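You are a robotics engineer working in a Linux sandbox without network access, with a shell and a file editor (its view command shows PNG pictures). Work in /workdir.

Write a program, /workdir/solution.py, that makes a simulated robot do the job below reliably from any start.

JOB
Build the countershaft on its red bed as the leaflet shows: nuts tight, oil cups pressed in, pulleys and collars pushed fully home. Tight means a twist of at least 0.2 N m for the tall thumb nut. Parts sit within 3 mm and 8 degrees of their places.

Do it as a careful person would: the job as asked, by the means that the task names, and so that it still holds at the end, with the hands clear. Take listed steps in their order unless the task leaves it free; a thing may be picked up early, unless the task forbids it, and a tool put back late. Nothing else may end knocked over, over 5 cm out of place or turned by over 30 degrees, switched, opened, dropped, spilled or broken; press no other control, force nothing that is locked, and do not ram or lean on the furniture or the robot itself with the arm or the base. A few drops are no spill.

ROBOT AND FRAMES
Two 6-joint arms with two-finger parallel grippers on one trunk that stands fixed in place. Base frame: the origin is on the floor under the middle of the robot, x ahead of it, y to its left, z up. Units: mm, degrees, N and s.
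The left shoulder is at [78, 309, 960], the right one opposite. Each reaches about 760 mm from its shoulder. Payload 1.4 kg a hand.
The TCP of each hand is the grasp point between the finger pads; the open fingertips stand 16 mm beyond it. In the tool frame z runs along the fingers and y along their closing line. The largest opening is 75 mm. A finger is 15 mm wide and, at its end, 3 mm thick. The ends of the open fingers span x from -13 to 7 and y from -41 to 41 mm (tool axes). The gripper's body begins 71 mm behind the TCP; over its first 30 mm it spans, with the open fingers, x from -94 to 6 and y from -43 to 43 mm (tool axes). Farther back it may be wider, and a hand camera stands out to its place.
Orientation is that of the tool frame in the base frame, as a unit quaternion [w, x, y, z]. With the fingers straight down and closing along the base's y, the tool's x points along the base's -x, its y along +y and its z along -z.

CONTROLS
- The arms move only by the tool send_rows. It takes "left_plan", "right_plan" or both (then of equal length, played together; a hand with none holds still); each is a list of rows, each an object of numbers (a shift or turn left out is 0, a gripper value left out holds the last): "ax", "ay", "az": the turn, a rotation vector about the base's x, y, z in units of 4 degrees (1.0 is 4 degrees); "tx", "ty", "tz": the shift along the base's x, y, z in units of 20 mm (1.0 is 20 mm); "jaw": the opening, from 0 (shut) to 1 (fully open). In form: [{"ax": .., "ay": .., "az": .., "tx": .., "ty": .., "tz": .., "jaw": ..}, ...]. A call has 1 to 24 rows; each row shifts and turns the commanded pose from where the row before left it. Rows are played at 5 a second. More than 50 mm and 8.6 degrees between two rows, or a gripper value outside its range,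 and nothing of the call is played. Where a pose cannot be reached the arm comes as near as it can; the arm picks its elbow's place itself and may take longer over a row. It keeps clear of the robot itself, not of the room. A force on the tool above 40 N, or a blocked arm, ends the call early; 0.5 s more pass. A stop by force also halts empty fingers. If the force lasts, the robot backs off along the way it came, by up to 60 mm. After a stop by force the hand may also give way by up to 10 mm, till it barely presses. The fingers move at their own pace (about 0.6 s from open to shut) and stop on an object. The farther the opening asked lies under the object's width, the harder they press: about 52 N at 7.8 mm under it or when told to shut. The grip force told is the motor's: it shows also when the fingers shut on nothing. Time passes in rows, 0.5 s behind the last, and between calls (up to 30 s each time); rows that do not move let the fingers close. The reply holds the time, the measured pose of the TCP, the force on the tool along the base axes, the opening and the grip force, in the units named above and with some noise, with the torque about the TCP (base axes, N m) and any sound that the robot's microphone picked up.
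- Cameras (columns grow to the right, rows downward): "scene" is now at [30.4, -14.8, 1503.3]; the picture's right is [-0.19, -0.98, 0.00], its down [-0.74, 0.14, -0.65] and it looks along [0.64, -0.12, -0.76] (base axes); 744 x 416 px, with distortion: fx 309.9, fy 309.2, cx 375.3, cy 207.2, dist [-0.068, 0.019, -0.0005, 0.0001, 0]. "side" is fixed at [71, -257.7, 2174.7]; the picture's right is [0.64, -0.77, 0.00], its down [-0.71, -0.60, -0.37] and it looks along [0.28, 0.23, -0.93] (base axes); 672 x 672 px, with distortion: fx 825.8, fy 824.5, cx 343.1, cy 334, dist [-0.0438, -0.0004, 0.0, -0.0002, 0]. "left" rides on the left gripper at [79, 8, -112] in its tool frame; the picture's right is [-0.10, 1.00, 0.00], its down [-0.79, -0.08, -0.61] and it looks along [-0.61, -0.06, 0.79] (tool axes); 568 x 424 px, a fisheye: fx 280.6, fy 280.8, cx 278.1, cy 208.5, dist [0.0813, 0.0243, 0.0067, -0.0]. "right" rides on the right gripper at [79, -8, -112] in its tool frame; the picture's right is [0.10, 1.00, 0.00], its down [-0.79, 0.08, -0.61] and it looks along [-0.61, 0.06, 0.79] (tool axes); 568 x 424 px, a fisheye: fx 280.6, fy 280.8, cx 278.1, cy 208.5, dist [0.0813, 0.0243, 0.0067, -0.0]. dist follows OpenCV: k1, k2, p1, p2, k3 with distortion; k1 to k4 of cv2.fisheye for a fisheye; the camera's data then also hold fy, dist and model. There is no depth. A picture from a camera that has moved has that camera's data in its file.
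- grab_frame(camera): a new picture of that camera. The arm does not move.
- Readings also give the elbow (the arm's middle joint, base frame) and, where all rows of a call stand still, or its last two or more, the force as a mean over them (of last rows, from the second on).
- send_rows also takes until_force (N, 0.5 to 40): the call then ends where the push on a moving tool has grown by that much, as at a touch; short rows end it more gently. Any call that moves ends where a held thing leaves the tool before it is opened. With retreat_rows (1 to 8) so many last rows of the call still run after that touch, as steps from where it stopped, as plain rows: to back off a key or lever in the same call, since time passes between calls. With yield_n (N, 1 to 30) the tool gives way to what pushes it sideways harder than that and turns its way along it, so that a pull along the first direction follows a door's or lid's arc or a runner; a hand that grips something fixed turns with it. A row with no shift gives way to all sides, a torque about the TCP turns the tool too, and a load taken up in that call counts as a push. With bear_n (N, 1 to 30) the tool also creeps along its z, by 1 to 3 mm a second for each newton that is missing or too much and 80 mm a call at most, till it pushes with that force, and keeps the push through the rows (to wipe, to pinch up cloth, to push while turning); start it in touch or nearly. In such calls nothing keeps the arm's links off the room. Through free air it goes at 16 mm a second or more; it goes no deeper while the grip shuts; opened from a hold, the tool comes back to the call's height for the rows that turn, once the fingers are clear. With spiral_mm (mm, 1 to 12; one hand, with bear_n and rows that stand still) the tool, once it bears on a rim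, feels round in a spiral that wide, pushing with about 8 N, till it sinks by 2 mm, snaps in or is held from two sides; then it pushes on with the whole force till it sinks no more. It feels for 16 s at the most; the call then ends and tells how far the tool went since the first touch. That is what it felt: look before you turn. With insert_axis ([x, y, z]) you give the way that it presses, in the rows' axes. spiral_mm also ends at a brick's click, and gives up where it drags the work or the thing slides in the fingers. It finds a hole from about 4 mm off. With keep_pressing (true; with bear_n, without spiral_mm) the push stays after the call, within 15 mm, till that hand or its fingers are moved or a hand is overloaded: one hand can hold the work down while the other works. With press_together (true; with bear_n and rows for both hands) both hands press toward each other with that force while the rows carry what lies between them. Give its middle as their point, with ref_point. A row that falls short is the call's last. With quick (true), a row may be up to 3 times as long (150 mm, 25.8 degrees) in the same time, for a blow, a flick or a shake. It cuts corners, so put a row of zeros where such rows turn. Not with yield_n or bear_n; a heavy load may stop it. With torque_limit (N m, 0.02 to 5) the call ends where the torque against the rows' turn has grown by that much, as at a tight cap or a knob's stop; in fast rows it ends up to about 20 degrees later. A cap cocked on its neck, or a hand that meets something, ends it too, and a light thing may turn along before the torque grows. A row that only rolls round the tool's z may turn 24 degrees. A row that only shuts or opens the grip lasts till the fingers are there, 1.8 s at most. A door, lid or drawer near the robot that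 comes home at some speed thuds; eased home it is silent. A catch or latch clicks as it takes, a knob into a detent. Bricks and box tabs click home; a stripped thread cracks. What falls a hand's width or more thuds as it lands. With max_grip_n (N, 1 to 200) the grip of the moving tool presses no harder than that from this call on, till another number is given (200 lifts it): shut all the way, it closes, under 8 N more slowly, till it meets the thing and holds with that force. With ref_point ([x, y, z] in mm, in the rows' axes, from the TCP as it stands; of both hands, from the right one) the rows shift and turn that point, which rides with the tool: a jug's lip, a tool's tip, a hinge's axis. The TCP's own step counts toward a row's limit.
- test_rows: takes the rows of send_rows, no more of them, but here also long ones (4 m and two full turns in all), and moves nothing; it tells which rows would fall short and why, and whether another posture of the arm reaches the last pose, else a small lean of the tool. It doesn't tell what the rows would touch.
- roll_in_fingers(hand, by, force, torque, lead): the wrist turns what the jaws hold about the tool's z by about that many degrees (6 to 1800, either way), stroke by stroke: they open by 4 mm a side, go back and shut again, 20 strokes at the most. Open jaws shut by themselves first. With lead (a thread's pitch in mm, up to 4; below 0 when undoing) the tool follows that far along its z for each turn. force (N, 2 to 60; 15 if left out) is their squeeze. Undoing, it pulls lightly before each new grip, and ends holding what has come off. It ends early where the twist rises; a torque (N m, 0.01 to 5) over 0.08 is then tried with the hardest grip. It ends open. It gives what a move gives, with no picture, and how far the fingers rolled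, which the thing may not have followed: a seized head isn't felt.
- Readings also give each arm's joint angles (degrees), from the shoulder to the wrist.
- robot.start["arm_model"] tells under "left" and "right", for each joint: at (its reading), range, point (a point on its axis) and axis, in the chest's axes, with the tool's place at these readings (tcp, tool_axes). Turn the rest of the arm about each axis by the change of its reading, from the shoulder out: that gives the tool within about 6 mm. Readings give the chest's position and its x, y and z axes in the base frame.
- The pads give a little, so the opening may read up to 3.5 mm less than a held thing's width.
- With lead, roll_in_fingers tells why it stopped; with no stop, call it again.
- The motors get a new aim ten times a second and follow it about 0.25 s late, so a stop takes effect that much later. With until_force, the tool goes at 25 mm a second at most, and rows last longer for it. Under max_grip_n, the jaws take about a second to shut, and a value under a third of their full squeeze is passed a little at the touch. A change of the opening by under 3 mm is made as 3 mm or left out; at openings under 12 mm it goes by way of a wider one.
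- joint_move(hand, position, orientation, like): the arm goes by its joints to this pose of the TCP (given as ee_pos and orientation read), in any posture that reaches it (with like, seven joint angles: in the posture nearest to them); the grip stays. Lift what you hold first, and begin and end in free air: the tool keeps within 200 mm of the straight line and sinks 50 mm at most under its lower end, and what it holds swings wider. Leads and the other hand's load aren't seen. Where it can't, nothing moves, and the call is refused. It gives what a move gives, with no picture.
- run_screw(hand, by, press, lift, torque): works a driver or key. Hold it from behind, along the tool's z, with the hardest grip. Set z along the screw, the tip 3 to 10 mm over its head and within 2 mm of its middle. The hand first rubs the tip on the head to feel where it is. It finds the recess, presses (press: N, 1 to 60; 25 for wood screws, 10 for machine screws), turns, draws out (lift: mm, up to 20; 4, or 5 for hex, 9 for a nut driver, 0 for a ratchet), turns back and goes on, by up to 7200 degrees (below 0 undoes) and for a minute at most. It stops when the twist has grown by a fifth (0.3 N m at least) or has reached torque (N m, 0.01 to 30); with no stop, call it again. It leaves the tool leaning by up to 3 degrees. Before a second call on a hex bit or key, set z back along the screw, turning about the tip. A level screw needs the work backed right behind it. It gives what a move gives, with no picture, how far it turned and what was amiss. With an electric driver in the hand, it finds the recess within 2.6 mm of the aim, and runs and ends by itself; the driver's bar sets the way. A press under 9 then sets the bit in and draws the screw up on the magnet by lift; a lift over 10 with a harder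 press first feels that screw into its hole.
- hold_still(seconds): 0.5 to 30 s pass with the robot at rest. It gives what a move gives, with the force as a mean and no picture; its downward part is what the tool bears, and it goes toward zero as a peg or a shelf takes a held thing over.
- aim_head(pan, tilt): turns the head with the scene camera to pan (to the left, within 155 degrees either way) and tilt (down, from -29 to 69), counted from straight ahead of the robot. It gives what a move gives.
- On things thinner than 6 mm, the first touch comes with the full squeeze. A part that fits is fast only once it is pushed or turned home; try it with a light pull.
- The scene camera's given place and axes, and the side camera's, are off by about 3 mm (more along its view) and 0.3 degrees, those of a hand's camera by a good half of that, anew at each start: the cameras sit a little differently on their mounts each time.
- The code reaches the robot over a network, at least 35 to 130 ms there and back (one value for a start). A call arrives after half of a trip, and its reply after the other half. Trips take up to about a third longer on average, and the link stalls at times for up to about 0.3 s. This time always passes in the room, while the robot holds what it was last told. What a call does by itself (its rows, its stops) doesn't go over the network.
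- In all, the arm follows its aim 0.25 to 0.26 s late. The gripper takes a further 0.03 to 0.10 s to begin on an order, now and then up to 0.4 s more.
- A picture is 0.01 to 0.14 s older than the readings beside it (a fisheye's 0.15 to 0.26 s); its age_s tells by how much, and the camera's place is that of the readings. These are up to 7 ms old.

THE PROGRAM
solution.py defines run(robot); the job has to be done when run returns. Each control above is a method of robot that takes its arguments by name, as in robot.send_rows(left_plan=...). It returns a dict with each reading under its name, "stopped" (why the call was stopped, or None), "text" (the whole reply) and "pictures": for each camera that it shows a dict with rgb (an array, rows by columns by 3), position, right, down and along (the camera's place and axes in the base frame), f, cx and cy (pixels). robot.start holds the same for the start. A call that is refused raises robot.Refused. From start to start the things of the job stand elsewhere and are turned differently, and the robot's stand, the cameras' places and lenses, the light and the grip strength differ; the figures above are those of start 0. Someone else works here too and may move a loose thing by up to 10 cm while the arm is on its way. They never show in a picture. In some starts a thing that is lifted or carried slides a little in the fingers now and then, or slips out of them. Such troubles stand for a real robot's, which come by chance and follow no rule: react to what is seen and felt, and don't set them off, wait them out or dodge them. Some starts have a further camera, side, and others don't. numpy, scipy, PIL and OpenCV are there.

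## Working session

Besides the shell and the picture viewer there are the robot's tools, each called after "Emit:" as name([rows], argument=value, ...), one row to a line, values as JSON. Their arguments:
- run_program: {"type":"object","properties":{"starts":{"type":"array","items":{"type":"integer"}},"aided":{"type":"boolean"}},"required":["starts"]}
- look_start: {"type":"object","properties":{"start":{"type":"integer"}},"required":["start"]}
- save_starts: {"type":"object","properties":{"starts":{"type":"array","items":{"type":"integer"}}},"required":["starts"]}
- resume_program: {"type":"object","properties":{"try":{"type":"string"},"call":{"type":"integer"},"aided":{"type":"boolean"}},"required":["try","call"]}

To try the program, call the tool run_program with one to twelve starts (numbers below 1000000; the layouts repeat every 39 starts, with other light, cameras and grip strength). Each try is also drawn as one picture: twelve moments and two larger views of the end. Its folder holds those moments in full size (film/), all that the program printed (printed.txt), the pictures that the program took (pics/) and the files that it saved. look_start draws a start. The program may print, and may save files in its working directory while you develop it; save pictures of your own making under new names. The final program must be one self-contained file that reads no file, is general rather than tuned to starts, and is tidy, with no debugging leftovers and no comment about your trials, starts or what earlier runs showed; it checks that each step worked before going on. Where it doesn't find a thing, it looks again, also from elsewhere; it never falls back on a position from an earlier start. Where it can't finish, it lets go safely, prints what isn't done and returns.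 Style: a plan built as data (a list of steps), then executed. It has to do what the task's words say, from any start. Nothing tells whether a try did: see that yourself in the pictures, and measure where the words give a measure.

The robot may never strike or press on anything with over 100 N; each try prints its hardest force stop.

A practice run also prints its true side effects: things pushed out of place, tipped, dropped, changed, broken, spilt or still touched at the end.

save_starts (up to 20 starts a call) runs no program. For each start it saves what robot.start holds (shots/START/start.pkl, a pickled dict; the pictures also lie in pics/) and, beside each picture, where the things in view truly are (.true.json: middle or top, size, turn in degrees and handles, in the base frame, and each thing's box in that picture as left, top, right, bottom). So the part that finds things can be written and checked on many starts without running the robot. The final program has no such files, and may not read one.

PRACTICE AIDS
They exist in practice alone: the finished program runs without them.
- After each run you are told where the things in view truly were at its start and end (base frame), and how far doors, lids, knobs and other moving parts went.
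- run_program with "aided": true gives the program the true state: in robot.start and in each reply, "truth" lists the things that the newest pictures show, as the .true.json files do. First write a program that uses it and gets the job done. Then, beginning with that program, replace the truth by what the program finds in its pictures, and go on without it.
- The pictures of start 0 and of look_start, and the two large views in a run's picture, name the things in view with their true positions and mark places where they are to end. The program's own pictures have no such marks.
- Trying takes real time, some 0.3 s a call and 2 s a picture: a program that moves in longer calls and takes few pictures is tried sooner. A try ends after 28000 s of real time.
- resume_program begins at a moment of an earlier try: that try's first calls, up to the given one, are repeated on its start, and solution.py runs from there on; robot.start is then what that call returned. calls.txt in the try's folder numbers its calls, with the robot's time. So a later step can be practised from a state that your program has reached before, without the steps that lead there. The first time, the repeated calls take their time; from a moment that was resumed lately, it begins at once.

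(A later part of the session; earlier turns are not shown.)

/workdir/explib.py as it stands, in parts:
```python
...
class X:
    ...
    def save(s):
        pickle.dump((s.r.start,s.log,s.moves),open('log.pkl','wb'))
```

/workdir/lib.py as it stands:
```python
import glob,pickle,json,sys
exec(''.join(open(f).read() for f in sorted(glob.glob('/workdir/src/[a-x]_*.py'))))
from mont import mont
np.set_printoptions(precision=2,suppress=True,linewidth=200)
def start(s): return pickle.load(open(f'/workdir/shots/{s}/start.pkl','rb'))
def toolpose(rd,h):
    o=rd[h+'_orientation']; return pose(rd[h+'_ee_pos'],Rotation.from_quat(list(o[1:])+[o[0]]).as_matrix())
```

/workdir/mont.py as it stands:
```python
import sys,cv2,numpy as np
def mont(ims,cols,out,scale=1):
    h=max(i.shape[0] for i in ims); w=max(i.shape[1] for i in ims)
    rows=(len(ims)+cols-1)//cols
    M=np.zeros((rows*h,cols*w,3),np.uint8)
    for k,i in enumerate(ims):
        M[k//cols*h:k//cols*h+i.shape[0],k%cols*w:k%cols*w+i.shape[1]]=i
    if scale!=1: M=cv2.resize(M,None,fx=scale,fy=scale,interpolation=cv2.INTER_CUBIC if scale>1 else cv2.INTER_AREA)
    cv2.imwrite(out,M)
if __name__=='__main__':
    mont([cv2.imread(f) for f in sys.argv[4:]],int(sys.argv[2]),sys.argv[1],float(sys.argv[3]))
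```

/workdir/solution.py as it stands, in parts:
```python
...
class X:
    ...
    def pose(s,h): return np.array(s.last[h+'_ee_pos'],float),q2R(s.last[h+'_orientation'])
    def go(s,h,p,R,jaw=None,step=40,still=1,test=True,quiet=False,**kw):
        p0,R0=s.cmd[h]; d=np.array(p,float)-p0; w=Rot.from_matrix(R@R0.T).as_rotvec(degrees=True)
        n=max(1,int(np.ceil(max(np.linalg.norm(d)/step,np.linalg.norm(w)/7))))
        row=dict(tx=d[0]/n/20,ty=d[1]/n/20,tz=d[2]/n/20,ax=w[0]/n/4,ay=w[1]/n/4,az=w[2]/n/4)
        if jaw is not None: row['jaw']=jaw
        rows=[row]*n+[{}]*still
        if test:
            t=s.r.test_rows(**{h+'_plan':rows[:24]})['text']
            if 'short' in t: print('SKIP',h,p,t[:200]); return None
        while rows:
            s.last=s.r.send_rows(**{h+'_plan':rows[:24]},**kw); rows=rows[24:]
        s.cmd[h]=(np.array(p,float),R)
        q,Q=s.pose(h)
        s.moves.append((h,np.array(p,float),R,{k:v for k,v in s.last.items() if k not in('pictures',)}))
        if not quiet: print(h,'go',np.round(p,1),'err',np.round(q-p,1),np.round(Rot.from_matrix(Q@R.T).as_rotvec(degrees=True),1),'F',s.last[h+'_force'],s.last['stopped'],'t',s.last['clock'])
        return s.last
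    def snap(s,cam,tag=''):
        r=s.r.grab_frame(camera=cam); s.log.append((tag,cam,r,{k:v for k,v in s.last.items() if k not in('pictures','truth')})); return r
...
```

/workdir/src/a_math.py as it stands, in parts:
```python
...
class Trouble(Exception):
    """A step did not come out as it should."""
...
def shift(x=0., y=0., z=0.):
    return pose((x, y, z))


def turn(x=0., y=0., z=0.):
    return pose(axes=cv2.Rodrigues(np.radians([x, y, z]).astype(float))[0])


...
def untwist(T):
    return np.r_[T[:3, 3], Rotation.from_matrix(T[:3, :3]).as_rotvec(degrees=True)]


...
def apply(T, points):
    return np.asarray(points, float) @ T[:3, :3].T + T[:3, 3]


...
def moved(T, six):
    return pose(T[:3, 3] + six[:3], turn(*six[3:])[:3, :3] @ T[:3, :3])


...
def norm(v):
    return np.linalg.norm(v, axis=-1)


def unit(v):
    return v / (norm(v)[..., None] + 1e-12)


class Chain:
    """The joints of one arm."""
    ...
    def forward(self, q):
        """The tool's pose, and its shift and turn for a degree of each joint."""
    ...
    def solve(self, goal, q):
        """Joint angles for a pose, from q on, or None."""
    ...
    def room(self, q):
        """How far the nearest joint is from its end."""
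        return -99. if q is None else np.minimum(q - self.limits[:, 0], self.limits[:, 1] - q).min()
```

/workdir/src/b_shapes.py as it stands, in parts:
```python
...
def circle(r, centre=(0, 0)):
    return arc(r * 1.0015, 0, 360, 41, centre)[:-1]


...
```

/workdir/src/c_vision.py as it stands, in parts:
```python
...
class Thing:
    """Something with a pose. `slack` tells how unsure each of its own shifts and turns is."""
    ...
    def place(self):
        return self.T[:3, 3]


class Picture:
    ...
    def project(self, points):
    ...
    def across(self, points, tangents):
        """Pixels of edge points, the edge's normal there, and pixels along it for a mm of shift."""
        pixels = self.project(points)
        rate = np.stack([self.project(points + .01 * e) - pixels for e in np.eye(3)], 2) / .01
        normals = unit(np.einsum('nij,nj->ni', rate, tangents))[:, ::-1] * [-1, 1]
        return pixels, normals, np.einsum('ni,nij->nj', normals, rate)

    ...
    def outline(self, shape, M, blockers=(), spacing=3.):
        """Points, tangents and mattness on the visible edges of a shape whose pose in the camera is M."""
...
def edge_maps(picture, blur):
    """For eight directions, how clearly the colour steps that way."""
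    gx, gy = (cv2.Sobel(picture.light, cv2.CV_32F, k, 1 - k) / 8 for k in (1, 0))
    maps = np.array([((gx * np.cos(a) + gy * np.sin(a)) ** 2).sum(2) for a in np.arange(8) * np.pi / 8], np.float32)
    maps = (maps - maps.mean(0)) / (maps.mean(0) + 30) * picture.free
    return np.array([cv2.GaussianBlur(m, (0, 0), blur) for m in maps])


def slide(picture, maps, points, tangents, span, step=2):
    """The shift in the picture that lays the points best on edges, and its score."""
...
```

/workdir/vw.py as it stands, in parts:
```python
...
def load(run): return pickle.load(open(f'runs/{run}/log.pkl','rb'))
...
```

View /workdir/v/a.png

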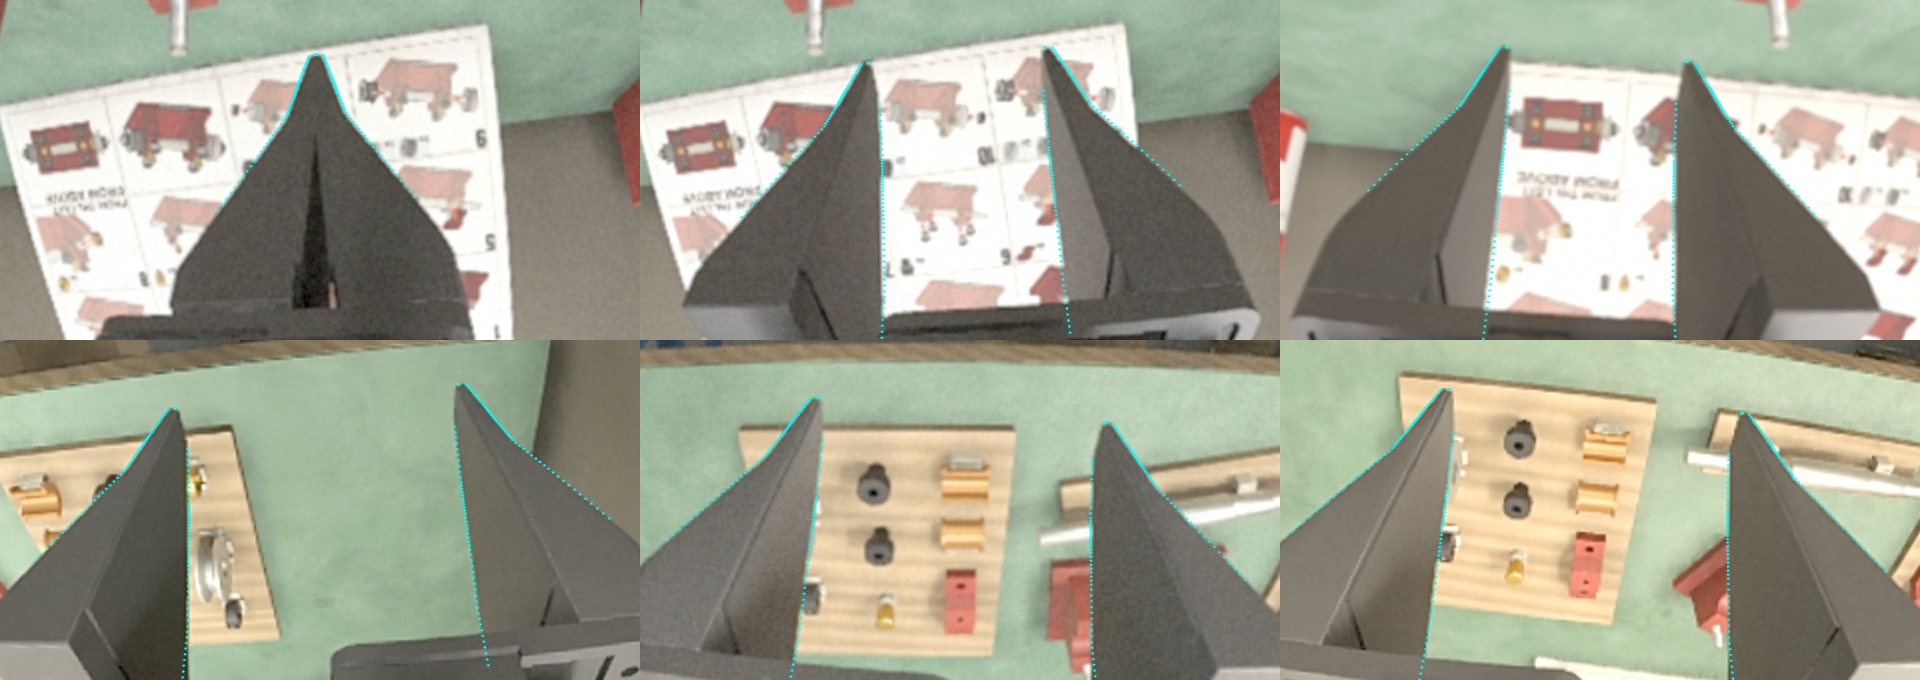

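```bash
cd /workdir && cat > src/d_arm.py <<'E'


# ---------------------------------------------------------------- one arm

OPEN = 75.
FINGER = np.array([  # along the tool's z: front edge, thickness, back edge
    (15.5, 6.5, 2.6, -6.5), (4, 6.5, 4.7, -17.1), (-3, 6.6, 5.8, -21.7), (-12, 6.7, 7.5, -27.4),
    (-25, 7, 12.6, -35.4), (-40, 7, 18.8, -41), (-55, 8, 25, -50), (-70, 8, 28, -55)])


def finger_edges(opening):
    """Points and tangents on the outlines of both fingers, in the tool frame."""
    z, front, thickness, back = FINGER[:6].T
    at, lines = np.linspace(0, 5, 50), []
    for side in (-1, 1):
        for nodes in ((front, side * (opening / 2 + thickness), z), (back, side * opening / 2 + 0 * z, z)):
            lines.append(np.stack([np.interp(at, range(6), n) for n in nodes], 1))
        lines.append(np.array([(6.5, side * (opening / 2 + y), 16) for y in (.6, .7, .8)]))
    return np.vstack(lines), unit(np.vstack([np.gradient(line, axis=0) for line in lines]))


class Arm:
    """A soft arm. Its joints stop short of their orders by friction, and read off by a bias."""
    STIFFNESS = np.radians([80, 80, 80, 10, 10, 10])
    FRICTION = np.array([.3, 1.1, .8, .55, .42, .42])

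    def __init__(self, robot, hand):
        self.robot, self.hand, self.side = robot, hand, 1 if hand == 'left' else -1
        self.chain = Chain(robot.start, hand)
        self.bias = np.zeros(6)
        self.note(robot.start)
        self.order = self.q.copy()
        self.lag = np.array([-self.FRICTION, self.FRICTION])
        self.held, self.grip = None, None
        self.find_mount(Picture(robot.start['pictures'][hand]))

    def note(self, reply):
        w, x, y, z = reply[self.hand + '_orientation']
        read = pose(reply[self.hand + '_ee_pos'], Rotation.from_quat([x, y, z, w]).as_matrix())
        q = np.array(reply[self.hand + '_joint angles'])[Chain.JOINTS]
        T, J = self.chain.forward(q)
        trust = np.repeat([.16, .5], 3)
        self.q = q + np.linalg.solve((J.T * trust) @ J + np.eye(6), J.T @ (trust * gap(T, read)))
        self.opening = reply[self.hand + '_gripper_width']
        self.reply = reply

    def find_mount(self, picture):
        """Places the camera on the hand by the outlines of the open fingers."""
        points, tangents = finger_edges(self.opening)
        M, maps = inv(picture.T) @ self.chain.at(self.q), edge_maps(picture, 1.2)
        tries = [(*slide(picture, maps, apply(shift(z=z) @ M, points), tangents @ M[:3, :3].T, 14, 1), z)
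                 for z in (-4, 0, 4)]
        _, pixels, z = max(tries, key=lambda t: t[0])
        M = shift(*(pixels * M[2, 3] / picture.focal), z) @ M
        for width in (2, 1.5, 1, .7):
            pixels, normals, rate = picture.across(apply(M, points), tangents @ M[:3, :3].T)
            steps = picture.steps(pixels, normals, 2.5 * width, np.ones(len(points)))
            M = shift(*snap(rate, *steps, width, np.full(3, .2), 0)[0]) @ M
        self.mount = inv(M)

    def mask(self, picture):
        """Rules out the part of the hand camera's picture that shows the gripper."""
        z, front, thickness, back = FINGER.T
        hand = np.zeros_like(picture.free)
        for side in (-1, 1):
            rings = np.array([np.c_[x, side * (self.opening / 2 + t + 0 * z), z]
                              for x in (front, back) for t in (0, thickness)])
            for k in range(len(z) - 1):
                pixels = picture.project(apply(inv(self.mount), rings[:, k:k + 2].reshape(-1, 3)))
                cv2.fillConvexPoly(hand, cv2.convexHull(np.round(pixels).astype(np.int32)), 1)
        hand[280:] = 1
        picture.free[cv2.dilate(hand, np.ones((7, 7), np.uint8)) > 0] = 0

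    @property
    def tool(self):
        return self.chain.at(self.q + self.bias)

    @property
    def centred(self):
        """The order under which no joint is drawn either way."""
        return self.q + self.lag.mean(0)

    def joints(self, goal, near=None):
        """The readings at which the tool truly has this pose, or None."""
        q = self.chain.solve(goal, (self.q if near is None else near) + self.bias)
        return None if q is None else q - self.bias

    def strain(self, force, point, torque=(0, 0, 0)):
        """How far the orders must lead the joints to exert a force at a point."""
        T, J = self.chain.forward(self.q + self.bias)
        moment = np.cross(point - T[:3, 3], force) / 1000 + torque
        return (np.degrees(J[:3].T @ force) / 1000 + J[3:].T @ moment) / self.STIFFNESS

    def send(self, orders, openings=(), **options):
        """Plays joint orders, one to a row, or more rows where one would be too long."""
        rows, last = [], self.chain.at(self.order)
        for k, order in enumerate(orders):
            step = gap(last, self.chain.at(order))
            for between in np.linspace(self.order, order, 2 + int(max(norm(step[:3]) / 45, norm(step[3:]) / 8)))[1:]:
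                T = self.chain.at(between)
                rows.append(dict(zip(('tx', 'ty', 'tz', 'ax', 'ay', 'az'), gap(last, T) / np.repeat([20, 4], 3))))
                if k < len(openings):
                    rows[-1]['jaw'] = float(np.clip(openings[k] / OPEN, 0, 1))
                last = T
            self.order = np.array(order)
        for k in range(0, len(rows), 24):
            self.note(self.robot.send_rows(**{self.hand + '_plan': rows[k:k + 24]}, **options))
            if self.reply['stopped']:
                self.order = self.centred
                raise Trouble(f'the {self.hand} arm was stopped: {self.reply["stopped"]}')

    def lead(self, path):
        """Orders for a path of readings, with each joint's friction allowed for."""
        orders, before, offset = [], self.q, self.order - self.q
        for q in path:
            way = q - before
            offset = np.where(np.abs(way) > .02, np.where(way > 0, self.lag[1], self.lag[0]), offset)
            orders.append(q + offset)
            before = q
        return orders

    def learn(self, way, sure):
        """Notes how far short of their orders the joints stopped that moved the given way in free air."""
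        for k in np.nonzero(sure)[0]:
            end = int(way[k] > 0)
            change = np.clip(self.order[k] - self.q[k] - self.lag[end, k], -self.FRICTION[k], self.FRICTION[k])
            self.lag[end, k] += .6 * change
            self.lag[1 - end, k] += .2 * change
        self.lag = self.lag.mean(0) + np.outer([-1, 1], np.maximum(np.diff(self.lag, axis=0)[0] / 2, .3 * self.FRICTION))

    def line(self, goals, pace):
        """Readings along straight lines through the goals, easing in and out."""
        poses = [self.tool, *goals]
        steps = [gap(a, b) for a, b in zip(poses, poses[1:])]
        marks = np.cumsum([0] + [max(norm(s[:3]), 5 * norm(s[3:]), .01) for s in steps])
        share = np.linspace(0, 1, 3 + int(1.3 * marks[-1] / pace))[1:]
        path = [self.q]
        for at in marks[-1] * (share - .12 * np.sin(2 * np.pi * share)):
            k = min(np.searchsorted(marks, at), len(steps)) - 1
            path.append(self.joints(moved(poses[k], steps[k] * (at - marks[k]) / (marks[k + 1] - marks[k])), path[-1]))
            if self.chain.room(path[-1]) < 1.5:
                raise Trouble(f'the {self.hand} arm cannot reach {np.round(poses[k + 1][:3, 3])}')
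        return path[1:]

    def move(self, *goals, pace=35., opening=None, free=True):
        path = self.line(goals, pace)
        orders, travel = self.lead(path), path[-1] - ([self.q] + path)[-3:][0]
        self.send(orders + orders[-1:], () if opening is None else [opening])
        if free:
            self.learn(travel, (np.abs(travel) > .3) & (travel * (path[-1] - path[-2]) > 0))

    def settle(self, goal, point, tolerance, tries=6):
        """Nudges single joints till a point of the tool frame is within tolerance (x, y, z, turn) of its goal."""
        scale = 1 / np.r_[tolerance[:3], [tolerance[3]] * 3]
        extra = np.zeros(6)
        for attempt in range(tries + 1):
            T, J = self.chain.forward(self.q + self.bias)
            miss = gap(T @ shift(*point), goal @ shift(*point)) * scale
            if max(norm(miss[:2]), abs(miss[2]), norm(miss[3:])) < 1 or attempt == tries:
                return attempt < tries
            J[:3] += np.radians(np.cross(J[3:].T, T[:3, :3] @ point)).T
            J *= scale[:, None]
            doubt = ((J * self.FRICTION * .2) ** 2).sum(0) + .02
            best = None
            for pick in ((np.arange(1, 64)[:, None] >> np.arange(6)) & 1):
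                way = np.linalg.solve((J * pick).T @ (J * pick) + .05 * np.eye(6), (J * pick).T @ miss)
                cost = norm(miss - J @ way) ** 2 + doubt @ pick
                if best is None or cost < best[0]:
                    best = cost, way, pick > 0
            _, way, pick = best
            before = self.q
            order = np.where(pick, self.q + way + np.where(way > 0, self.lag[1] + extra, self.lag[0] - extra), self.centred)
            self.send([order, order])
            stirred = (self.q - before) * np.sign(way) > .07
            extra = np.where(pick & ~stirred, extra + .15 * self.FRICTION, 0)
            self.learn(way, pick & stirred)

    def jaws(self, opening, squeeze=200):
        self.send([self.centred] * 2, [opening], max_grip_n=squeeze)
        for _ in range(3):
            before = self.opening
            self.send([self.order] * 2)
            if abs(self.opening - before) < .3:
                break
E
cat > src/e_world.py <<'E'


# ---------------------------------------------------------------- the bench as it is known

KNOWN, LOOSE = (.3, .3, 0, 0, 0, .3), (3, 3, 0, 0, 0, 3)


class Bench:
    def __init__(self, robot):
        self.robot = robot
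        self.arms = {hand: Arm(robot, hand) for hand in HANDS}
        self.things = []

    def shoot(self, arm):
        picture = Picture(self.robot.grab_frame(camera=arm.hand)['pictures'][arm.hand])
        picture.T = arm.tool @ arm.mount
        arm.mask(picture)
        return picture

    def look(self, arm, wide=False, slip=(.5, .3, .5, .5, 1, .5)):
        """Takes a picture with the hand's camera, and corrects the arm's bias and the things by it."""
        picture = self.shoot(arm)
        held = [arm.held] if arm.held else []
        for thing in held:
            thing.T, thing.slack = arm.tool @ arm.grip, np.array(slip, float)
        if wide:
            self.register(picture)
            for thing in held:
                thing.T = picture.T @ inv(arm.mount) @ arm.grip
        match = fit(picture, (3, 3, 3, 1, 1, 1), self.things, held)
        tool = picture.T @ inv(arm.mount)
        q = arm.chain.solve(tool, arm.q + arm.bias)
        if q is not None:
            arm.bias = q - arm.q
        if held:
            arm.grip = inv(tool) @ arm.held.T
        return picture, match

    def register(self, picture):
        """Brings a camera pose that is far off near enough for fitting."""
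        solids = [(t.shape, inv(picture.T) @ t.T) for t in self.things]
        outlines = [picture.outline(shape, M, spacing=6) for shape, M in solids]
        points = np.vstack([apply(M, o[0]) for o, (_, M) in zip(outlines, solids)])
        tangents = np.vstack([o[1] @ M[:3, :3].T for o, (_, M) in zip(outlines, solids)])
        maps, tries = edge_maps(picture, 2), []
        for roll in (-6, -3, 0, 3, 6):
            for z in (-12, 0, 12):
                M = shift(z=z) @ turn(z=roll)
                score, (u, v) = slide(picture, maps, apply(M, points), tangents @ M[:3, :3].T, 44)
                tries.append((score, picture.T @ inv(turn(*np.degrees([-v, u] / picture.focal)) @ M)))
        frozen, results = [Thing(t.kind, t.T, np.zeros(6)) for t in self.things], []
        for _, picture.T in sorted(tries, key=lambda t: -t[0])[:3]:
            results.append((fit(picture, (15, 15, 15, 4, 4, 4), frozen, widths=(5, 4, 3, 2)), picture.T))
        picture.T = max(results, key=lambda r: r[0])[1]
E
cat > dev.py <<'E'


# ------------- DEV ONLY
import pickle, time
np.set_printoptions(precision=2, suppress=True, linewidth=200)
class Counted:
    def __init__(s, robot, n=0): s.r, s.start, s.Refused, s.n, s.pics = robot, robot.start, robot.Refused, n, 0
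    def __getattr__(s, k):
        def call(**kw):
            s.n += 1; r = getattr(s.r, k)(**kw)
            odd = [l for l in r['text'].split('\n') if l and not l.startswith(('left_', 'right_', 'chest', 'head', 'clock', 'left joints', 'right joints', 'truth'))]
            if odd and k != 'grab_frame': print('   !', k, [l[:300] for l in odd])
            s.truth = r.get('truth', None) or s.__dict__.get('truth'); s.clock = r.get('clock', 0)
            return r
        return call
def overlay(picture, things, name):
    im = cv2.resize(picture.rgb[:290, :, ::-1].copy(), None, fx=3, fy=3, interpolation=cv2.INTER_CUBIC)
    solids = [(t.shape, inv(picture.T) @ t.T) for t in things]
    for k, (s, M) in enumerate(solids):
        if norm(apply(M, s.centre)) - s.radius > 400: continue
        p = picture.outline(s, M, solids[:k] + solids[k + 1:], 4)[0]
        if len(p):
            for u, v in picture.project(apply(M, p)): cv2.circle(im, (int((u + .5) * 48 - 8), int((v + .5) * 48 - 8)), 10, (255, 255, 0), -1, cv2.LINE_AA, 4)
    cv2.imwrite(name, im[::-1, ::-1], [cv2.IMWRITE_JPEG_QUALITY, 88])
_look = Bench.look
def look(self, arm, *a, **k):
    T0, g0 = arm.tool, arm.grip
    picture, match = _look(self, arm, *a, **k); self.robot.pics += 1
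    print(f'  look {self.robot.pics} c{self.robot.n} {arm.hand[0]} m{match:.2f} d', gap(T0, arm.tool).round(1), *(('held', round(arm.held.match, 2), gap(g0, arm.grip).round(1)) if arm.held else ()))
    overlay(picture, self.things + ([arm.held] if arm.held else []), f'o{self.robot.pics}.jpg')
    return picture, match
Bench.look = look
def checkpoint(b, name):
    r = b.robot; st = {k: v for k, v in b.__dict__.items() if k != 'robot'}
    def plain(o, memo):
        if isinstance(o, (Thing, Arm, Chain)):
            if id(o) not in memo:
                memo[id(o)] = d = {'__c': type(o).__name__}
                d.update({k: plain(v, memo) for k, v in o.__dict__.items() if k not in ('robot', 'shape', 'reply')})
            return memo[id(o)]
        if isinstance(o, dict): return {k: plain(v, memo) for k, v in o.items()}
        if isinstance(o, (list, tuple)): return type(o)(plain(v, memo) for v in o)
        return o
    pickle.dump((r.n, r.pics, plain(st, {})), open(name + '.ck', 'wb')); print('CHECKPOINT', name, 'call', r.n, 'clock', r.clock)
def restore(robot, path):
    n, pics, st = pickle.load(open(path, 'rb')); r = Counted(robot, n); r.pics = pics; memo = {}
    def back(o):
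        if isinstance(o, dict) and '__c' in o:
            if id(o) not in memo:
                memo[id(o)] = x = object.__new__(globals()[o['__c']])
                x.__dict__.update({k: back(v) for k, v in o.items() if k != '__c'})
                if o['__c'] == 'Thing': x.shape = SHAPES[x.kind]
                if o['__c'] == 'Arm': x.robot = r
            return memo[id(o)]
        if isinstance(o, dict): return {k: back(v) for k, v in o.items()}
        if isinstance(o, (list, tuple)): return type(o)(back(v) for v in o)
        return o
    b = object.__new__(Bench); b.__dict__.update(back(st)); b.robot = r
    return b
def from_truth(b, s):
    import json
    th = json.load(open(f'/workdir/shots/{s}/pics/000_side.true.json'))['things'] + json.load(open(f'/workdir/shots/{s}/pics/000_scene.true.json'))['things']
    def at(n, z):
        t = [t for t in th if n in t['name']][0]; return shift(*t['centre'][:2], z) @ turn(z=t['yaw'] + 90)
    b.bed = Thing('bed', at('bed', 740), (1, 1, 0, 0, 0, 1)); b.shaft = Thing('shaft', at('stepped', 773.9), (1, 1, .3, 0, 0, 1))
    b.things = [b.bed, b.shaft, Thing('rest', at('stepped', 740), (1, 1, 0, 0, 0, 1)), Thing('tray', shift(570, 280, 740), KNOWN), Thing('tray', shift(570, -220, 740), KNOWN)]
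    L = []
    for y, s in ((212, 1), (-152, -1)):
        L += [('lower shell', 465, y, 773.9), ('upper shell', 530, y, 752), ('cap', 615, y, 752), ('nut', 465, y + 68 * s, 752), ('nut', 530, y + 68 * s, 752), ('oil cup', 615, y + 68 * s, 754)]
    L += [('spacer', 464.5, 348, 765.2), ('vee pulley', 550.6, 348, 781), ('collar', 635.5, 348, 766.4), ('flanged pulley', 499.2, -288, 778.8), ('collar', 600.3, -288, 766.4)]
    b.things += [Thing(k, shift(*p), (.5, .5, 0, 0, 0, 0 if k in ('nut', 'oil cup') else 1)) for k, *p in L]
E
cat > mk.sh <<'E'
#!/bin/bash
cd /workdir; cat src/[a-x]_*.py dev.py $1 > solution.py; python3 -m py_compile solution.py
E
chmod +x mk.sh
cat > x1.py <<'E'
def run(robot):
    t0=time.time()
    b=Bench(Counted(robot)); from_truth(b,0); a=b.arms['left']
    print(untwist(a.mount))
    a.move(shift(420,330,960)@aim(10),shift(560,280,900)@aim(30)); b.look(a,True); b.look(a); print(a.bias)
    p=[t for t in b.things if t.kind=='lower shell' and t.place[1]>0][0]
    G=shift(-6,0,1)@aim(35)
    def show(n,goal): print(n,'miss',gap(a.tool,goal).round(1),'lag',a.lag.round(2).tolist(),a.reply['clock'])
    g=shift(z=35)@p.T@G; a.move(g,opening=50); show('hover',g); b.look(a)
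    g=p.T@G; a.move(g,pace=12); show('in',g); b.look(a)
    g=p.T@G; print(a.settle(g,np.zeros(3),(.8,.8,.8,1.5))); show('settled',g); b.look(a)
    a.jaws(0,40); print(a.opening,a.reply['left_finger_force']); p.slack=np.array([.5,1,0,0,2,2]); b.look(a); print(untwist(p.T))
    b.things.remove(p); a.held=p; a.grip=inv(a.tool)@p.T; print('grip',untwist(inv(G)),untwist(a.grip))
    a.move(shift(z=30)@a.tool,pace=10); b.look(a)
    seat=lambda h:b.bed.T@shift(0,55,66+h)@inv(a.grip)
    a.move(shift(z=70)@a.tool,seat(60),seat(30)); b.look(a)
    checkpoint(b,'hover')
    rng=np.random.default_rng(0)
    for k in range(4):
        a.move(seat(14),pace=10); show('low',seat(14)); b.look(a)
        for j in range(3):
            n=b.robot.n; a.settle(seat(14),a.grip[:3,3],(.4,.4,1.5,1.5)); show(f'settled in {b.robot.n-n}',seat(14)); b.look(a)
        if k<3: a.move(shift(*rng.normal(size=2)*8)@seat(35))
    a.move(seat(-2),pace=4,free=False); show('down',seat(0)); b.look(a); show('down',seat(0))
    checkpoint(b,'down'); print(time.time()-t0)
E
./mk.sh x1.py
```

```text
(no output)
```

Emit:
run_program(starts=[0])

```text
start 0: the program ran to its end; ended at 99 s after 108 calls; force stops 0; side effects: cs low0 is still touched; picture: runs/010_start0/film.png
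truly, at the start (base frame, mm): countershaft bed middle [587.0, 4.0, 786.0], turned -92.0 degrees; bearing shell middle [465.0, 212.0, 765.0], turned -90.0 degrees; bearing shell middle [530.0, 212.0, 761.0], turned -90.0 degrees; bearing cap middle [615.0, 212.0, 765.0], turned -90.0 degrees; bearing shell middle [465.0, -152.0, 765.0], turned -90.0 degrees; bearing shell middle [530.0, -152.0, 761.0], turned -90.0 degrees; bearing cap middle [615.0, -152.0, 765.0], turned -90.0 degrees; stepped countershaft middle [479.0, 27.0, 774.0], turned -87.0 degrees; brass spacer ring middle [465.0, 348.0, 765.0], turned -90.0 degrees; vee pulley middle [551.0, 348.0, 781.0], turned -90.0 degrees; black stop collar middle [636.0, 348.0, 767.0], turned -90.0 degrees; flanged belt pulley middle [499.0, -288.0, 779.0], turned -90.0 degrees; black stop collar middle [600.0, -288.0, 767.0], turned -90.0 degrees; tall thumb nut middle [465.0, 280.0, 766.0], turned -90.0 degrees; tall thumb nut middle [530.0, 280.0, 766.0], turned -90.0 degrees; oil cup middle [615.0, 280.0, 769.0], turned -90.0 degrees
truly, at the end (base frame, mm): countershaft bed middle [587.0, 4.0, 786.0], turned -92.0 degrees; bearing shell middle [589.0, 60.0, 797.0], turned -91.0 degrees; bearing shell middle [530.0, 212.0, 761.0], turned -90.0 degrees; bearing cap middle [615.0, 212.0, 765.0], turned -90.0 degrees; bearing shell middle [465.0, -152.0, 765.0], turned -90.0 degrees; bearing shell middle [530.0, -152.0, 761.0], turned -90.0 degrees; bearing cap middle [615.0, -152.0, 765.0], turned -90.0 degrees; stepped countershaft middle [479.0, 27.0, 774.0], turned -87.0 degrees; brass spacer ring middle [465.0, 348.0, 765.0], turned -90.0 degrees; vee pulley middle [551.0, 348.0, 781.0], turned -90.0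 degrees; black stop collar middle [636.0, 348.0, 767.0], turned -90.0 degrees; flanged belt pulley middle [499.0, -288.0, 779.0], turned -90.0 degrees; black stop collar middle [600.0, -288.0, 767.0], turned -90.0 degrees; tall thumb nut middle [465.0, 280.0, 766.0], turned -90.0 degrees; tall thumb nut middle [530.0, 280.0, 766.0], turned -90.0 degrees; oil cup middle [615.0, 280.0, 769.0], turned -90.0 degrees
  1.   0.7] lag [[-0.34, -1.48, -0.55, -0.39, -0.14, -0.3], [0.39, 0.21, 0.81, 0.13, 0.46, 0.16]] 59.8
  look 16 c64 l m0.76 d [ 0.   0.  -0.1  0.   0.   0. ] held 0.67 [ 0.1 -0.  -0.1  0.1 -0.1  0.1]
low miss [ 2.6 -0.1  0.8 -0.2 -0.5  0.2] lag [[-0.4, -1.32, -0.9, -0.52, -0.2, -0.26], [0.37, 0.67, 0.51, 0.17, 0.44, 0.28]] 63.0
  look 17 c67 l m0.76 d [ 0.7  2.3 -0.6  0.1  0.1  0.1] held 0.63 [ 0.   0.1 -0.1  0.  -0.1 -0. ]
settled in 6 miss [ 1.8 -1.2  2.8  0.5 -0.7  0.1] lag [[-0.4, -1.32, -1.21, -0.53, -0.37, -0.23], [0.37, 0.67, 0.41, 0.1, 0.47, 0.34]] 69.0
  look 18 c74 l m0.77 d [-0.5 -1.2  0.5 -0.1 -0.  -0. ] held 0.66 [ 0.1  0.  -0.2  0.  -0.1  0.1]
settled in 6 miss [-0.5  0.1 -1.8  0.8  0.3  0.3] lag [[-0.4, -1.32, -1.35, -0.28, -0.31, -0.43], [0.37, 0.67, 0.36, 0.05, 0.65, 0.25]] 75.1
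  look 19 c81 l m0.77 d [-0.5 -0.6 -0.1  0.   0.1 -0.1] held 0.62 [ 0.  -0.1 -0.1  0.   0.   0. ]
settled in 6 miss [ 0.1  0.  -0.2  0.8 -0.2  0.1] lag [[-0.4, -1.35, -1.41, -0.46, -0.25, -0.26], [0.37, 0.59, 0.19, -0.1, 0.6, 0.27]] 81.1
  look 20 c88 l m0.77 d [-0.1 -1.1  0.1 -0.  -0.1 -0.1] held 0.69 [ 0.1 -0.   0.1  0.   0.2 -0.1]
low miss [-1.5  0.8 -2.8  0.   0.4 -0.1] lag [[-0.4, -1.36, -1.12, -0.59, -0.24, -0.26], [0.37, 0.57, 0.1, -0.11, 0.63, 0.27]] 84.1
  look 21 c91 l m0.78 d [ 0.4  2.2  0.4 -0.   0.1  0.2] held 0.63 [-0.  -0.   0.1  0.1 -0.1 -0.1]
settled in 5 miss [-0.2  0.3  1.1  1.4 -0.3  0.1] lag [[-0.4, -1.32, -1.12, -0.63, -0.35, -0.21], [0.37, 0.68, 0.1, -0.13, 0.59, 0.44]] 89.2
  look 22 c97 l m0.76 d [-0.5 -1.9 -0.7  0.1 -0.1 -0.2] held 0.63 [-0.1  0.   0.  -0.1 -0.1  0. ]
settled in 6 miss [-0.8  0.6  0.5  0.5  0.4  0.6] lag [[-0.4, -1.32, -1.13, -0.55, -0.33, -0.17], [0.37, 0.68, 0.09, 0.1, 0.66, 0.45]] 95.3
  look 23 c104 l m0.77 d [ 0.1  0.1  0.2 -0.   0.1  0. ] held 0.63 [-0.  -0.   0.  -0.   0.1 -0.1]
settled in 1 miss [-0.3  0.1  0.4  0.5  0.1  0.4] lag [[-0.4, -1.32, -1.13, -0.55, -0.33, -0.17], [0.37, 0.68, 0.09, 0.1, 0.66, 0.45]] 96.5
  look 24 c106 l m0.78 d [ 0.  -0.  -0.1 -0.  -0.  -0. ] held 0.65 [-0.   0.  -0.1  0.  -0.  -0. ]
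down miss [ 1.6  1.4  0.3  0.3 -0.1  0.4] lag [[-0.4, -1.32, -1.13, -0.55, -0.33, -0.17], [0.37, 0.68, 0.09, 0.1, 0.66, 0.45]] 98.9
  look 25 c108 l m0.75 d [ 0.8  2.   0.6 -0.  -0.   0.2] held 0.73 [0.1 0.  0.1 0.1 0.4 0.2]
down miss [ 0.6 -0.6 -0.2  0.3 -0.5  0.4] lag [[-0.4, -1.32, -1.13, -0.55, -0.33, -0.17], [0.37, 0.68, 0.09, 0.1, 0.66, 0.45]] 98.9
CHECKPOINT down call 108 clock 0
158.06971836090088
```

```bash
cd /workdir && sed 's/ lag \[\[.*\]\]//' runs/010_start0/printed.txt | head -40; python3 mont.py v/a.png 2 .55 runs/010_start0/o{4,6,24,25}.jpg
```

```text
[  78.52    7.15 -113.03  -28.5   -31.35   91.67]
  look 1 c2 l m0.79 d [-2.8  0.8  3.6  2.1 -1.1 -1.9]
  look 2 c3 l m0.78 d [ 0.1  0.   0.1 -0.   0.  -0. ]
[ 0.48 -1.67  2.2  -1.55  1.11 -2.25]
hover miss [ 0.8 -0.  -0.3  0.1 -0.1  0.2] 6.7
  look 3 c5 l m0.75 d [ 2.3 -2.3  0.8  0.1 -0.  -0. ]
in miss [ 2.2 -0.5  3.  -0.1 -0.4  0.2] 8.7
  look 4 c7 l m0.73 d [-0.5 -1.9 -0.1  0.  -0.1 -0.2]
False
settled miss [-0.6  0.9 -0.2 -0.9  0.  -0. ] 14.8
  look 5 c14 l m0.71 d [ 0.3  1.5 -0.4  0.   0.1  0.2]
34.8 35.9
  look 6 c17 l m0.73 d [-0.2  0.3  0.1 -0.   0.  -0. ]
[465.83 212.78 773.9   -0.02  -0.67   0.2 ]
grip [  -4.34    0.      4.26   -0.   -145.     -0.  ] [  -3.88    0.09    3.84   -0.43 -145.7    -1.11]
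  look 7 c19 l m0.74 d [ 0.2  0.3  0.3  0.1 -0.  -0. ] held 0.67 [ 0.2 -0.1  0.1 -0.1  0.4 -0. ]
  look 8 c21 l m0.74 d [-0.8  1.  -4.2  0.1  0.2  0.1] held 0.55 [ 1.5  0.1  0.4 -0.1 -3.8  0. ]
CHECKPOINT hover call 21 clock 0
low miss [ 1.   1.2  0.  -0.1  0.1  0.2] 24.3
  look 9 c23 l m0.76 d [-2.3 -2.5 -0.2  0.  -0.1 -0.2] held 0.6 [ 0.2 -0.  -0.1 -0.2 -0.8  0.3]
settled in 6 miss [ 0.9  0.   0.2 -0.7  1.4 -0.3] 30.4
  look 10 c30 l m0.76 d [ 1.3  2.6 -0.7  0.   0.1  0.3] held 0.63 [ 0.  -0.  -0.1  0.1  0.2 -0.1]
settled in 6 miss [-0.2 -1.6  1.4  0.   0.6  0.9] 36.4
  look 11 c37 l m0.76 d [-0.9 -1.9  0.4 -0.1 -0.  -0.2] held 0.64 [ 0.1  0.  -0.2 -0.  -0.1  0.1]
settled in 2 miss [-0.3 -0.2  0.7 -0.4  1.4 -0.1] 38.6
  look 12 c40 l m0.77 d [ 0.5  1.3 -0.1 -0.   0.1  0.1] held 0.63 [ 0.1  0.  -0.   0.  -0.1  0. ]
low miss [ 3.6  0.8  2.5 -0.2 -0.8  0.2] 41.6
  look 13 c43 l m0.75 d [ 0.   0.7 -0.4  0.1 -0.   0.1] held 0.65 [-0.   0.1 -0.  -0.   0.3  0. ]
settled in 6 miss [ 1.7 -0.5  3.   0.3 -0.  -0.4] 47.7
  look 14 c50 l m0.76 d [-0.3 -0.8  0.1 -0.   0.  -0.1] held 0.61 [ 0.1  0.  -0.2 -0.  -0.6  0.1]
settled in 6 miss [ 1.  -0.9  1.3 -0.   1.1  0.6] 53.7
  look 15 c57 l m0.76 d [-0.1 -1.   0.5 -0.  -0.1 -0.1] held 0.63 [ 0.1 -0.1 -0.1  0.1  0.3 -0. ]
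settled in 6 miss [ 1.  -0.6  2.2 -0.2  1.   0.7] 59.8
  look 16 c64 l m0.76 d [ 0.   0.  -0.1  0.   0.   0. ] held 0.67 [ 0.1 -0.  -0.1  0.1 -0.1  0.1]
low miss [ 2.6 -0.1  0.8 -0.2 -0.5  0.2] 63.0
  look 17 c67 l m0.76 d [ 0.7  2.3 -0.6  0.1  0.1  0.1] held 0.63 [ 0.   0.1 -0.1  0.  -0.1 -0. ]
settled in 6 miss [ 1.8 -1.2  2.8  0.5 -0.7  0.1] 69.0
  look 18 c74 l m0.77 d [-0.5 -1.2  0.5 -0.1 -0.  -0. ] held 0.66 [ 0.1  0.  -0.2  0.  -0.1  0.1]
settled in 6 miss [-0.5  0.1 -1.8  0.8  0.3  0.3] 75.1
  look 19 c81 l m0.77 d [-0.5 -0.6 -0.1  0.   0.1 -0.1] held 0.62 [ 0.  -0.1 -0.1  0.   0.   0. ]
```

View /workdir/v/a.png

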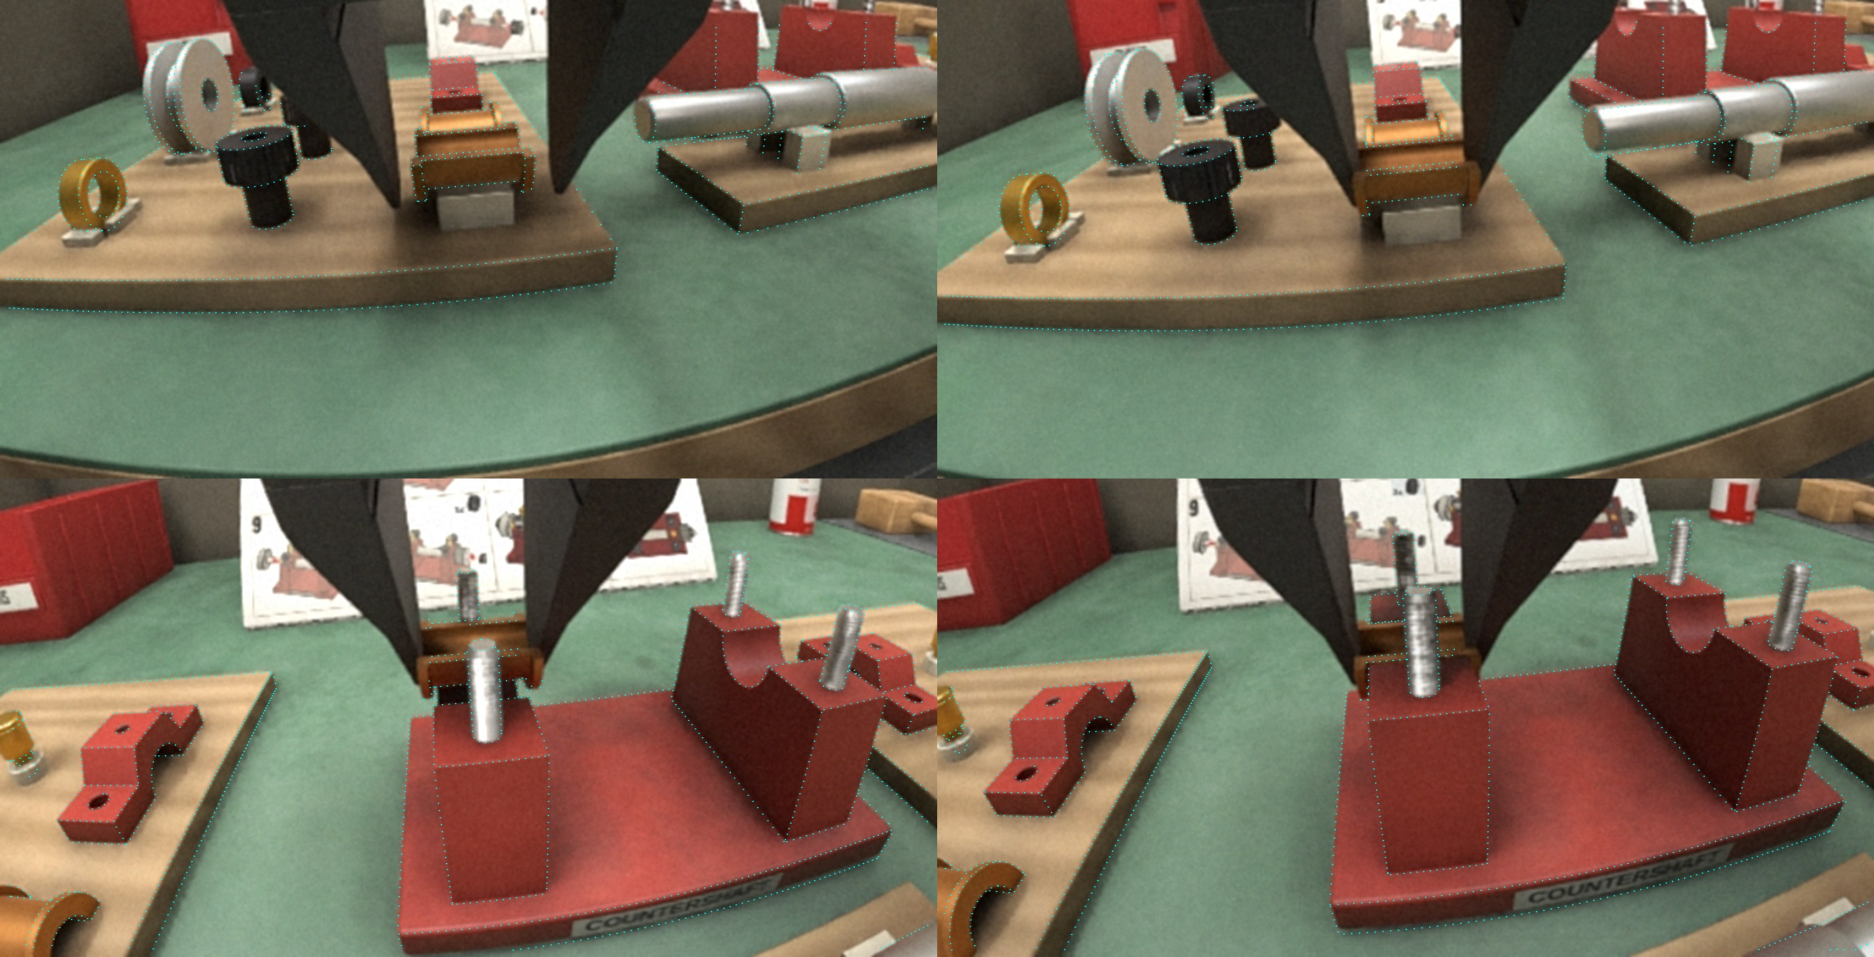

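```bash
cd /workdir && cat > t.py <<'E'
from lib import *
exec(open('dev.py').read())
st,log,mv=pickle.load(open('runs/009_start0/log.pkl','rb'))
class R: start=st
b=Bench(R); from_truth(b,0); a=b.arms['left']; out=[]
for i,(qc,h,r,rd) in enumerate(log):
    a.note(rd); b.robot=type('r',(),dict(grab_frame=lambda camera:r)); _look(b,a,i==0)
    if i==0:
        for k in range(4): _look(b,a)
        for t in b.things: t.slack=t.slack*0
    out.append((qc,a.q.copy(),a.bias.copy()))
out=np.array(out); np.save('r9.npy',out); m=out[:,2].mean(0)
for qc,q,d in out: print('lag',qc-q,'read',q-out[0,1],'bias',d-m)
E
python3 t.py >/dev/null; cat > t.py <<'E'
import numpy as np,cv2
from mont import mont
o=np.load('r9.npy'); ims=[]
def plot(x,y,xr,yr,t):
    im=np.full((300,400,3),255,np.uint8); P=np.c_[200+x/xr*190,150-y/yr*140].astype(int)
    cv2.line(im,(200,0),(200,300),(200,200,200)); cv2.line(im,(0,150),(400,150),(200,200,200))
    for k in range(len(P)):
        if k: cv2.line(im,tuple(P[k-1]),tuple(P[k]),(220,200,160))
    for k in range(len(P)): cv2.circle(im,tuple(P[k]),3,(0,0,255) if k<19 else (0,120,0),-1)
    cv2.putText(im,t+f' x{xr} y{yr}',(3,14),0,.5,(0,0,0)); return im
for j in range(6): ims.append(plot(o[:,0,j]-o[:,1,j],o[:,2,j]-o[:,2,j].mean(),1.6,.5,f'j{j} bias vs lag'))
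for j in range(6): ims.append(plot(o[:,1,j]-o[:,1,j].mean(),o[:,2,j]-o[:,2,j].mean(),2,.5,f'j{j} bias vs q'))
mont(ims,3,'v/a.png')
E
python3 t.py
```

```text
(no output)
```

View /workdir/v/a.png

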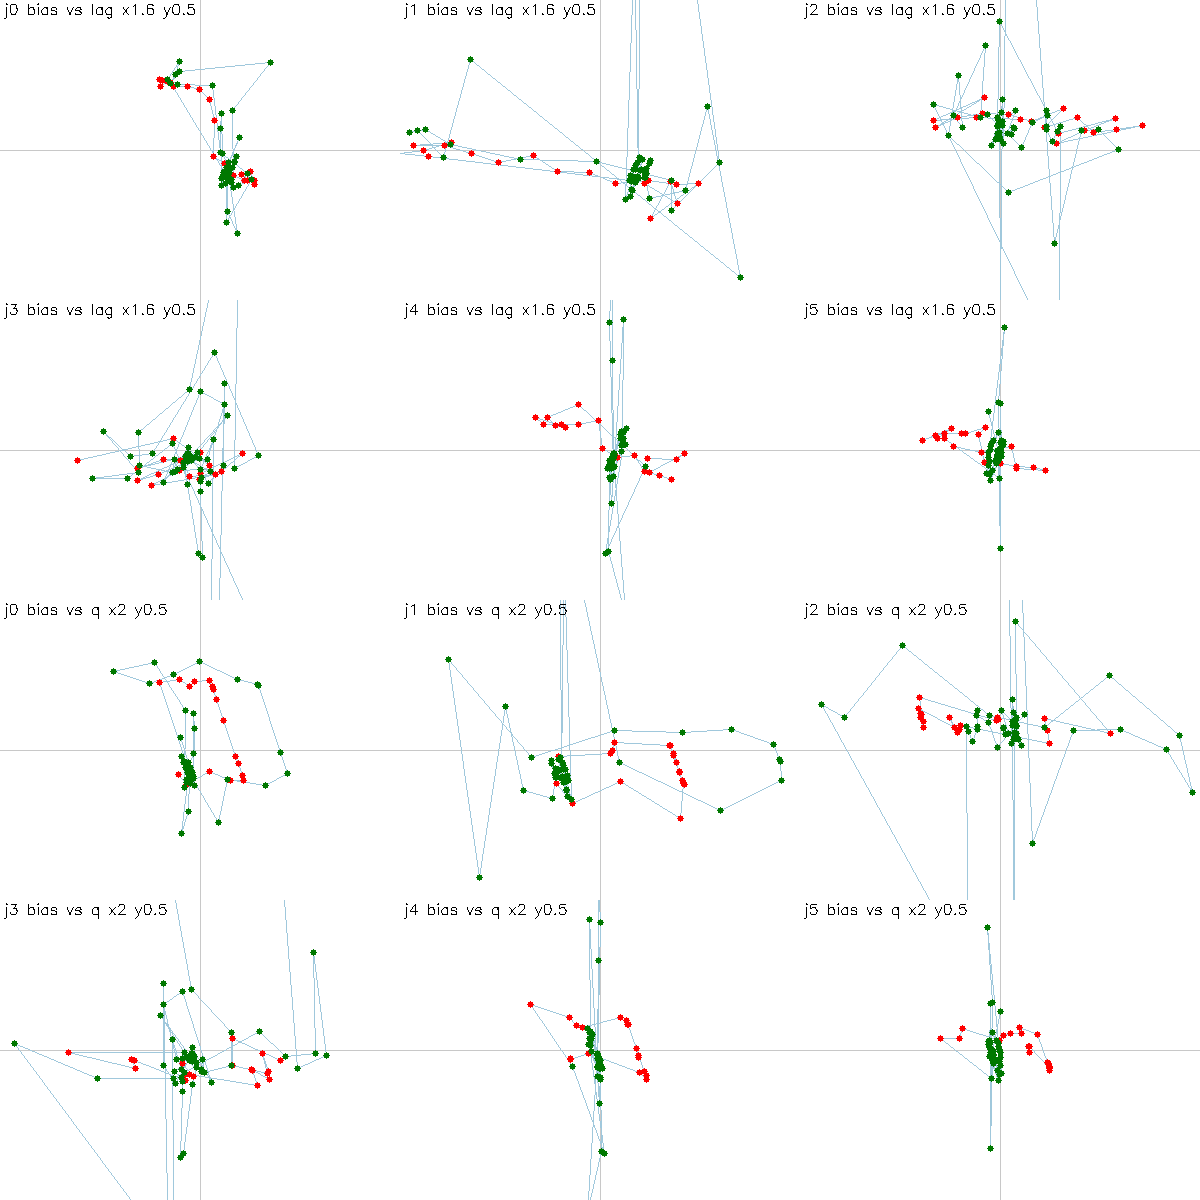

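```bash
cd /workdir && cat > x2.py <<'E'
def run(robot):
    t0=time.time()
    b=Bench(Counted(robot)); rng=np.random.default_rng(0); L=[]
    a=b.arms['left']
    a.move(shift(420,330,980)@aim(10),shift(610,90,900)@aim(38))
    def go(tag,orders):
        a.send(orders); L.append((tag,a.order.copy(),a.q.copy()))
    base=a.order.copy(); F=Arm.FRICTION
    for k in range(3):
        go('up',[base+F*3,base+F*3,base,base]); hi=a.order-a.q
        go('dn',[base-F*3,base-F*3,base,base]); lo=a.order-a.q
    mid=(hi+lo)/2; band=np.abs(hi-lo)/2; print(mid,band)
    for s in (0,.4,-.4,.4,0): go('toggle',[a.q+mid+s*band]*2)
    for j in (0,1,2,3,4):
        for k in range(24):
            d=np.sign(rng.normal()*.6+(base-a.q)[j]) if k%2==0 else d
            o=a.order.copy(); o[j]=a.q[j]+mid[j]+d*(band[j]+rng.uniform(0,.7)*(.5 if j==0 else 1)); go(j,[o,o])
        o=a.q+mid; go('c',[o,o])
    T=a.chain.at(base); hi=a.chain.solve(shift(z=25)@T,base)
    for k in range(6):
        go('hi',list(np.linspace(a.order,hi,4))+[hi]); go('peck',list(np.linspace(hi,base,6))+[base])
    pickle.dump(L,open('L.pkl','wb')); print(time.time()-t0)
E
./mk.sh x2.py
```

```text
(no output)
```

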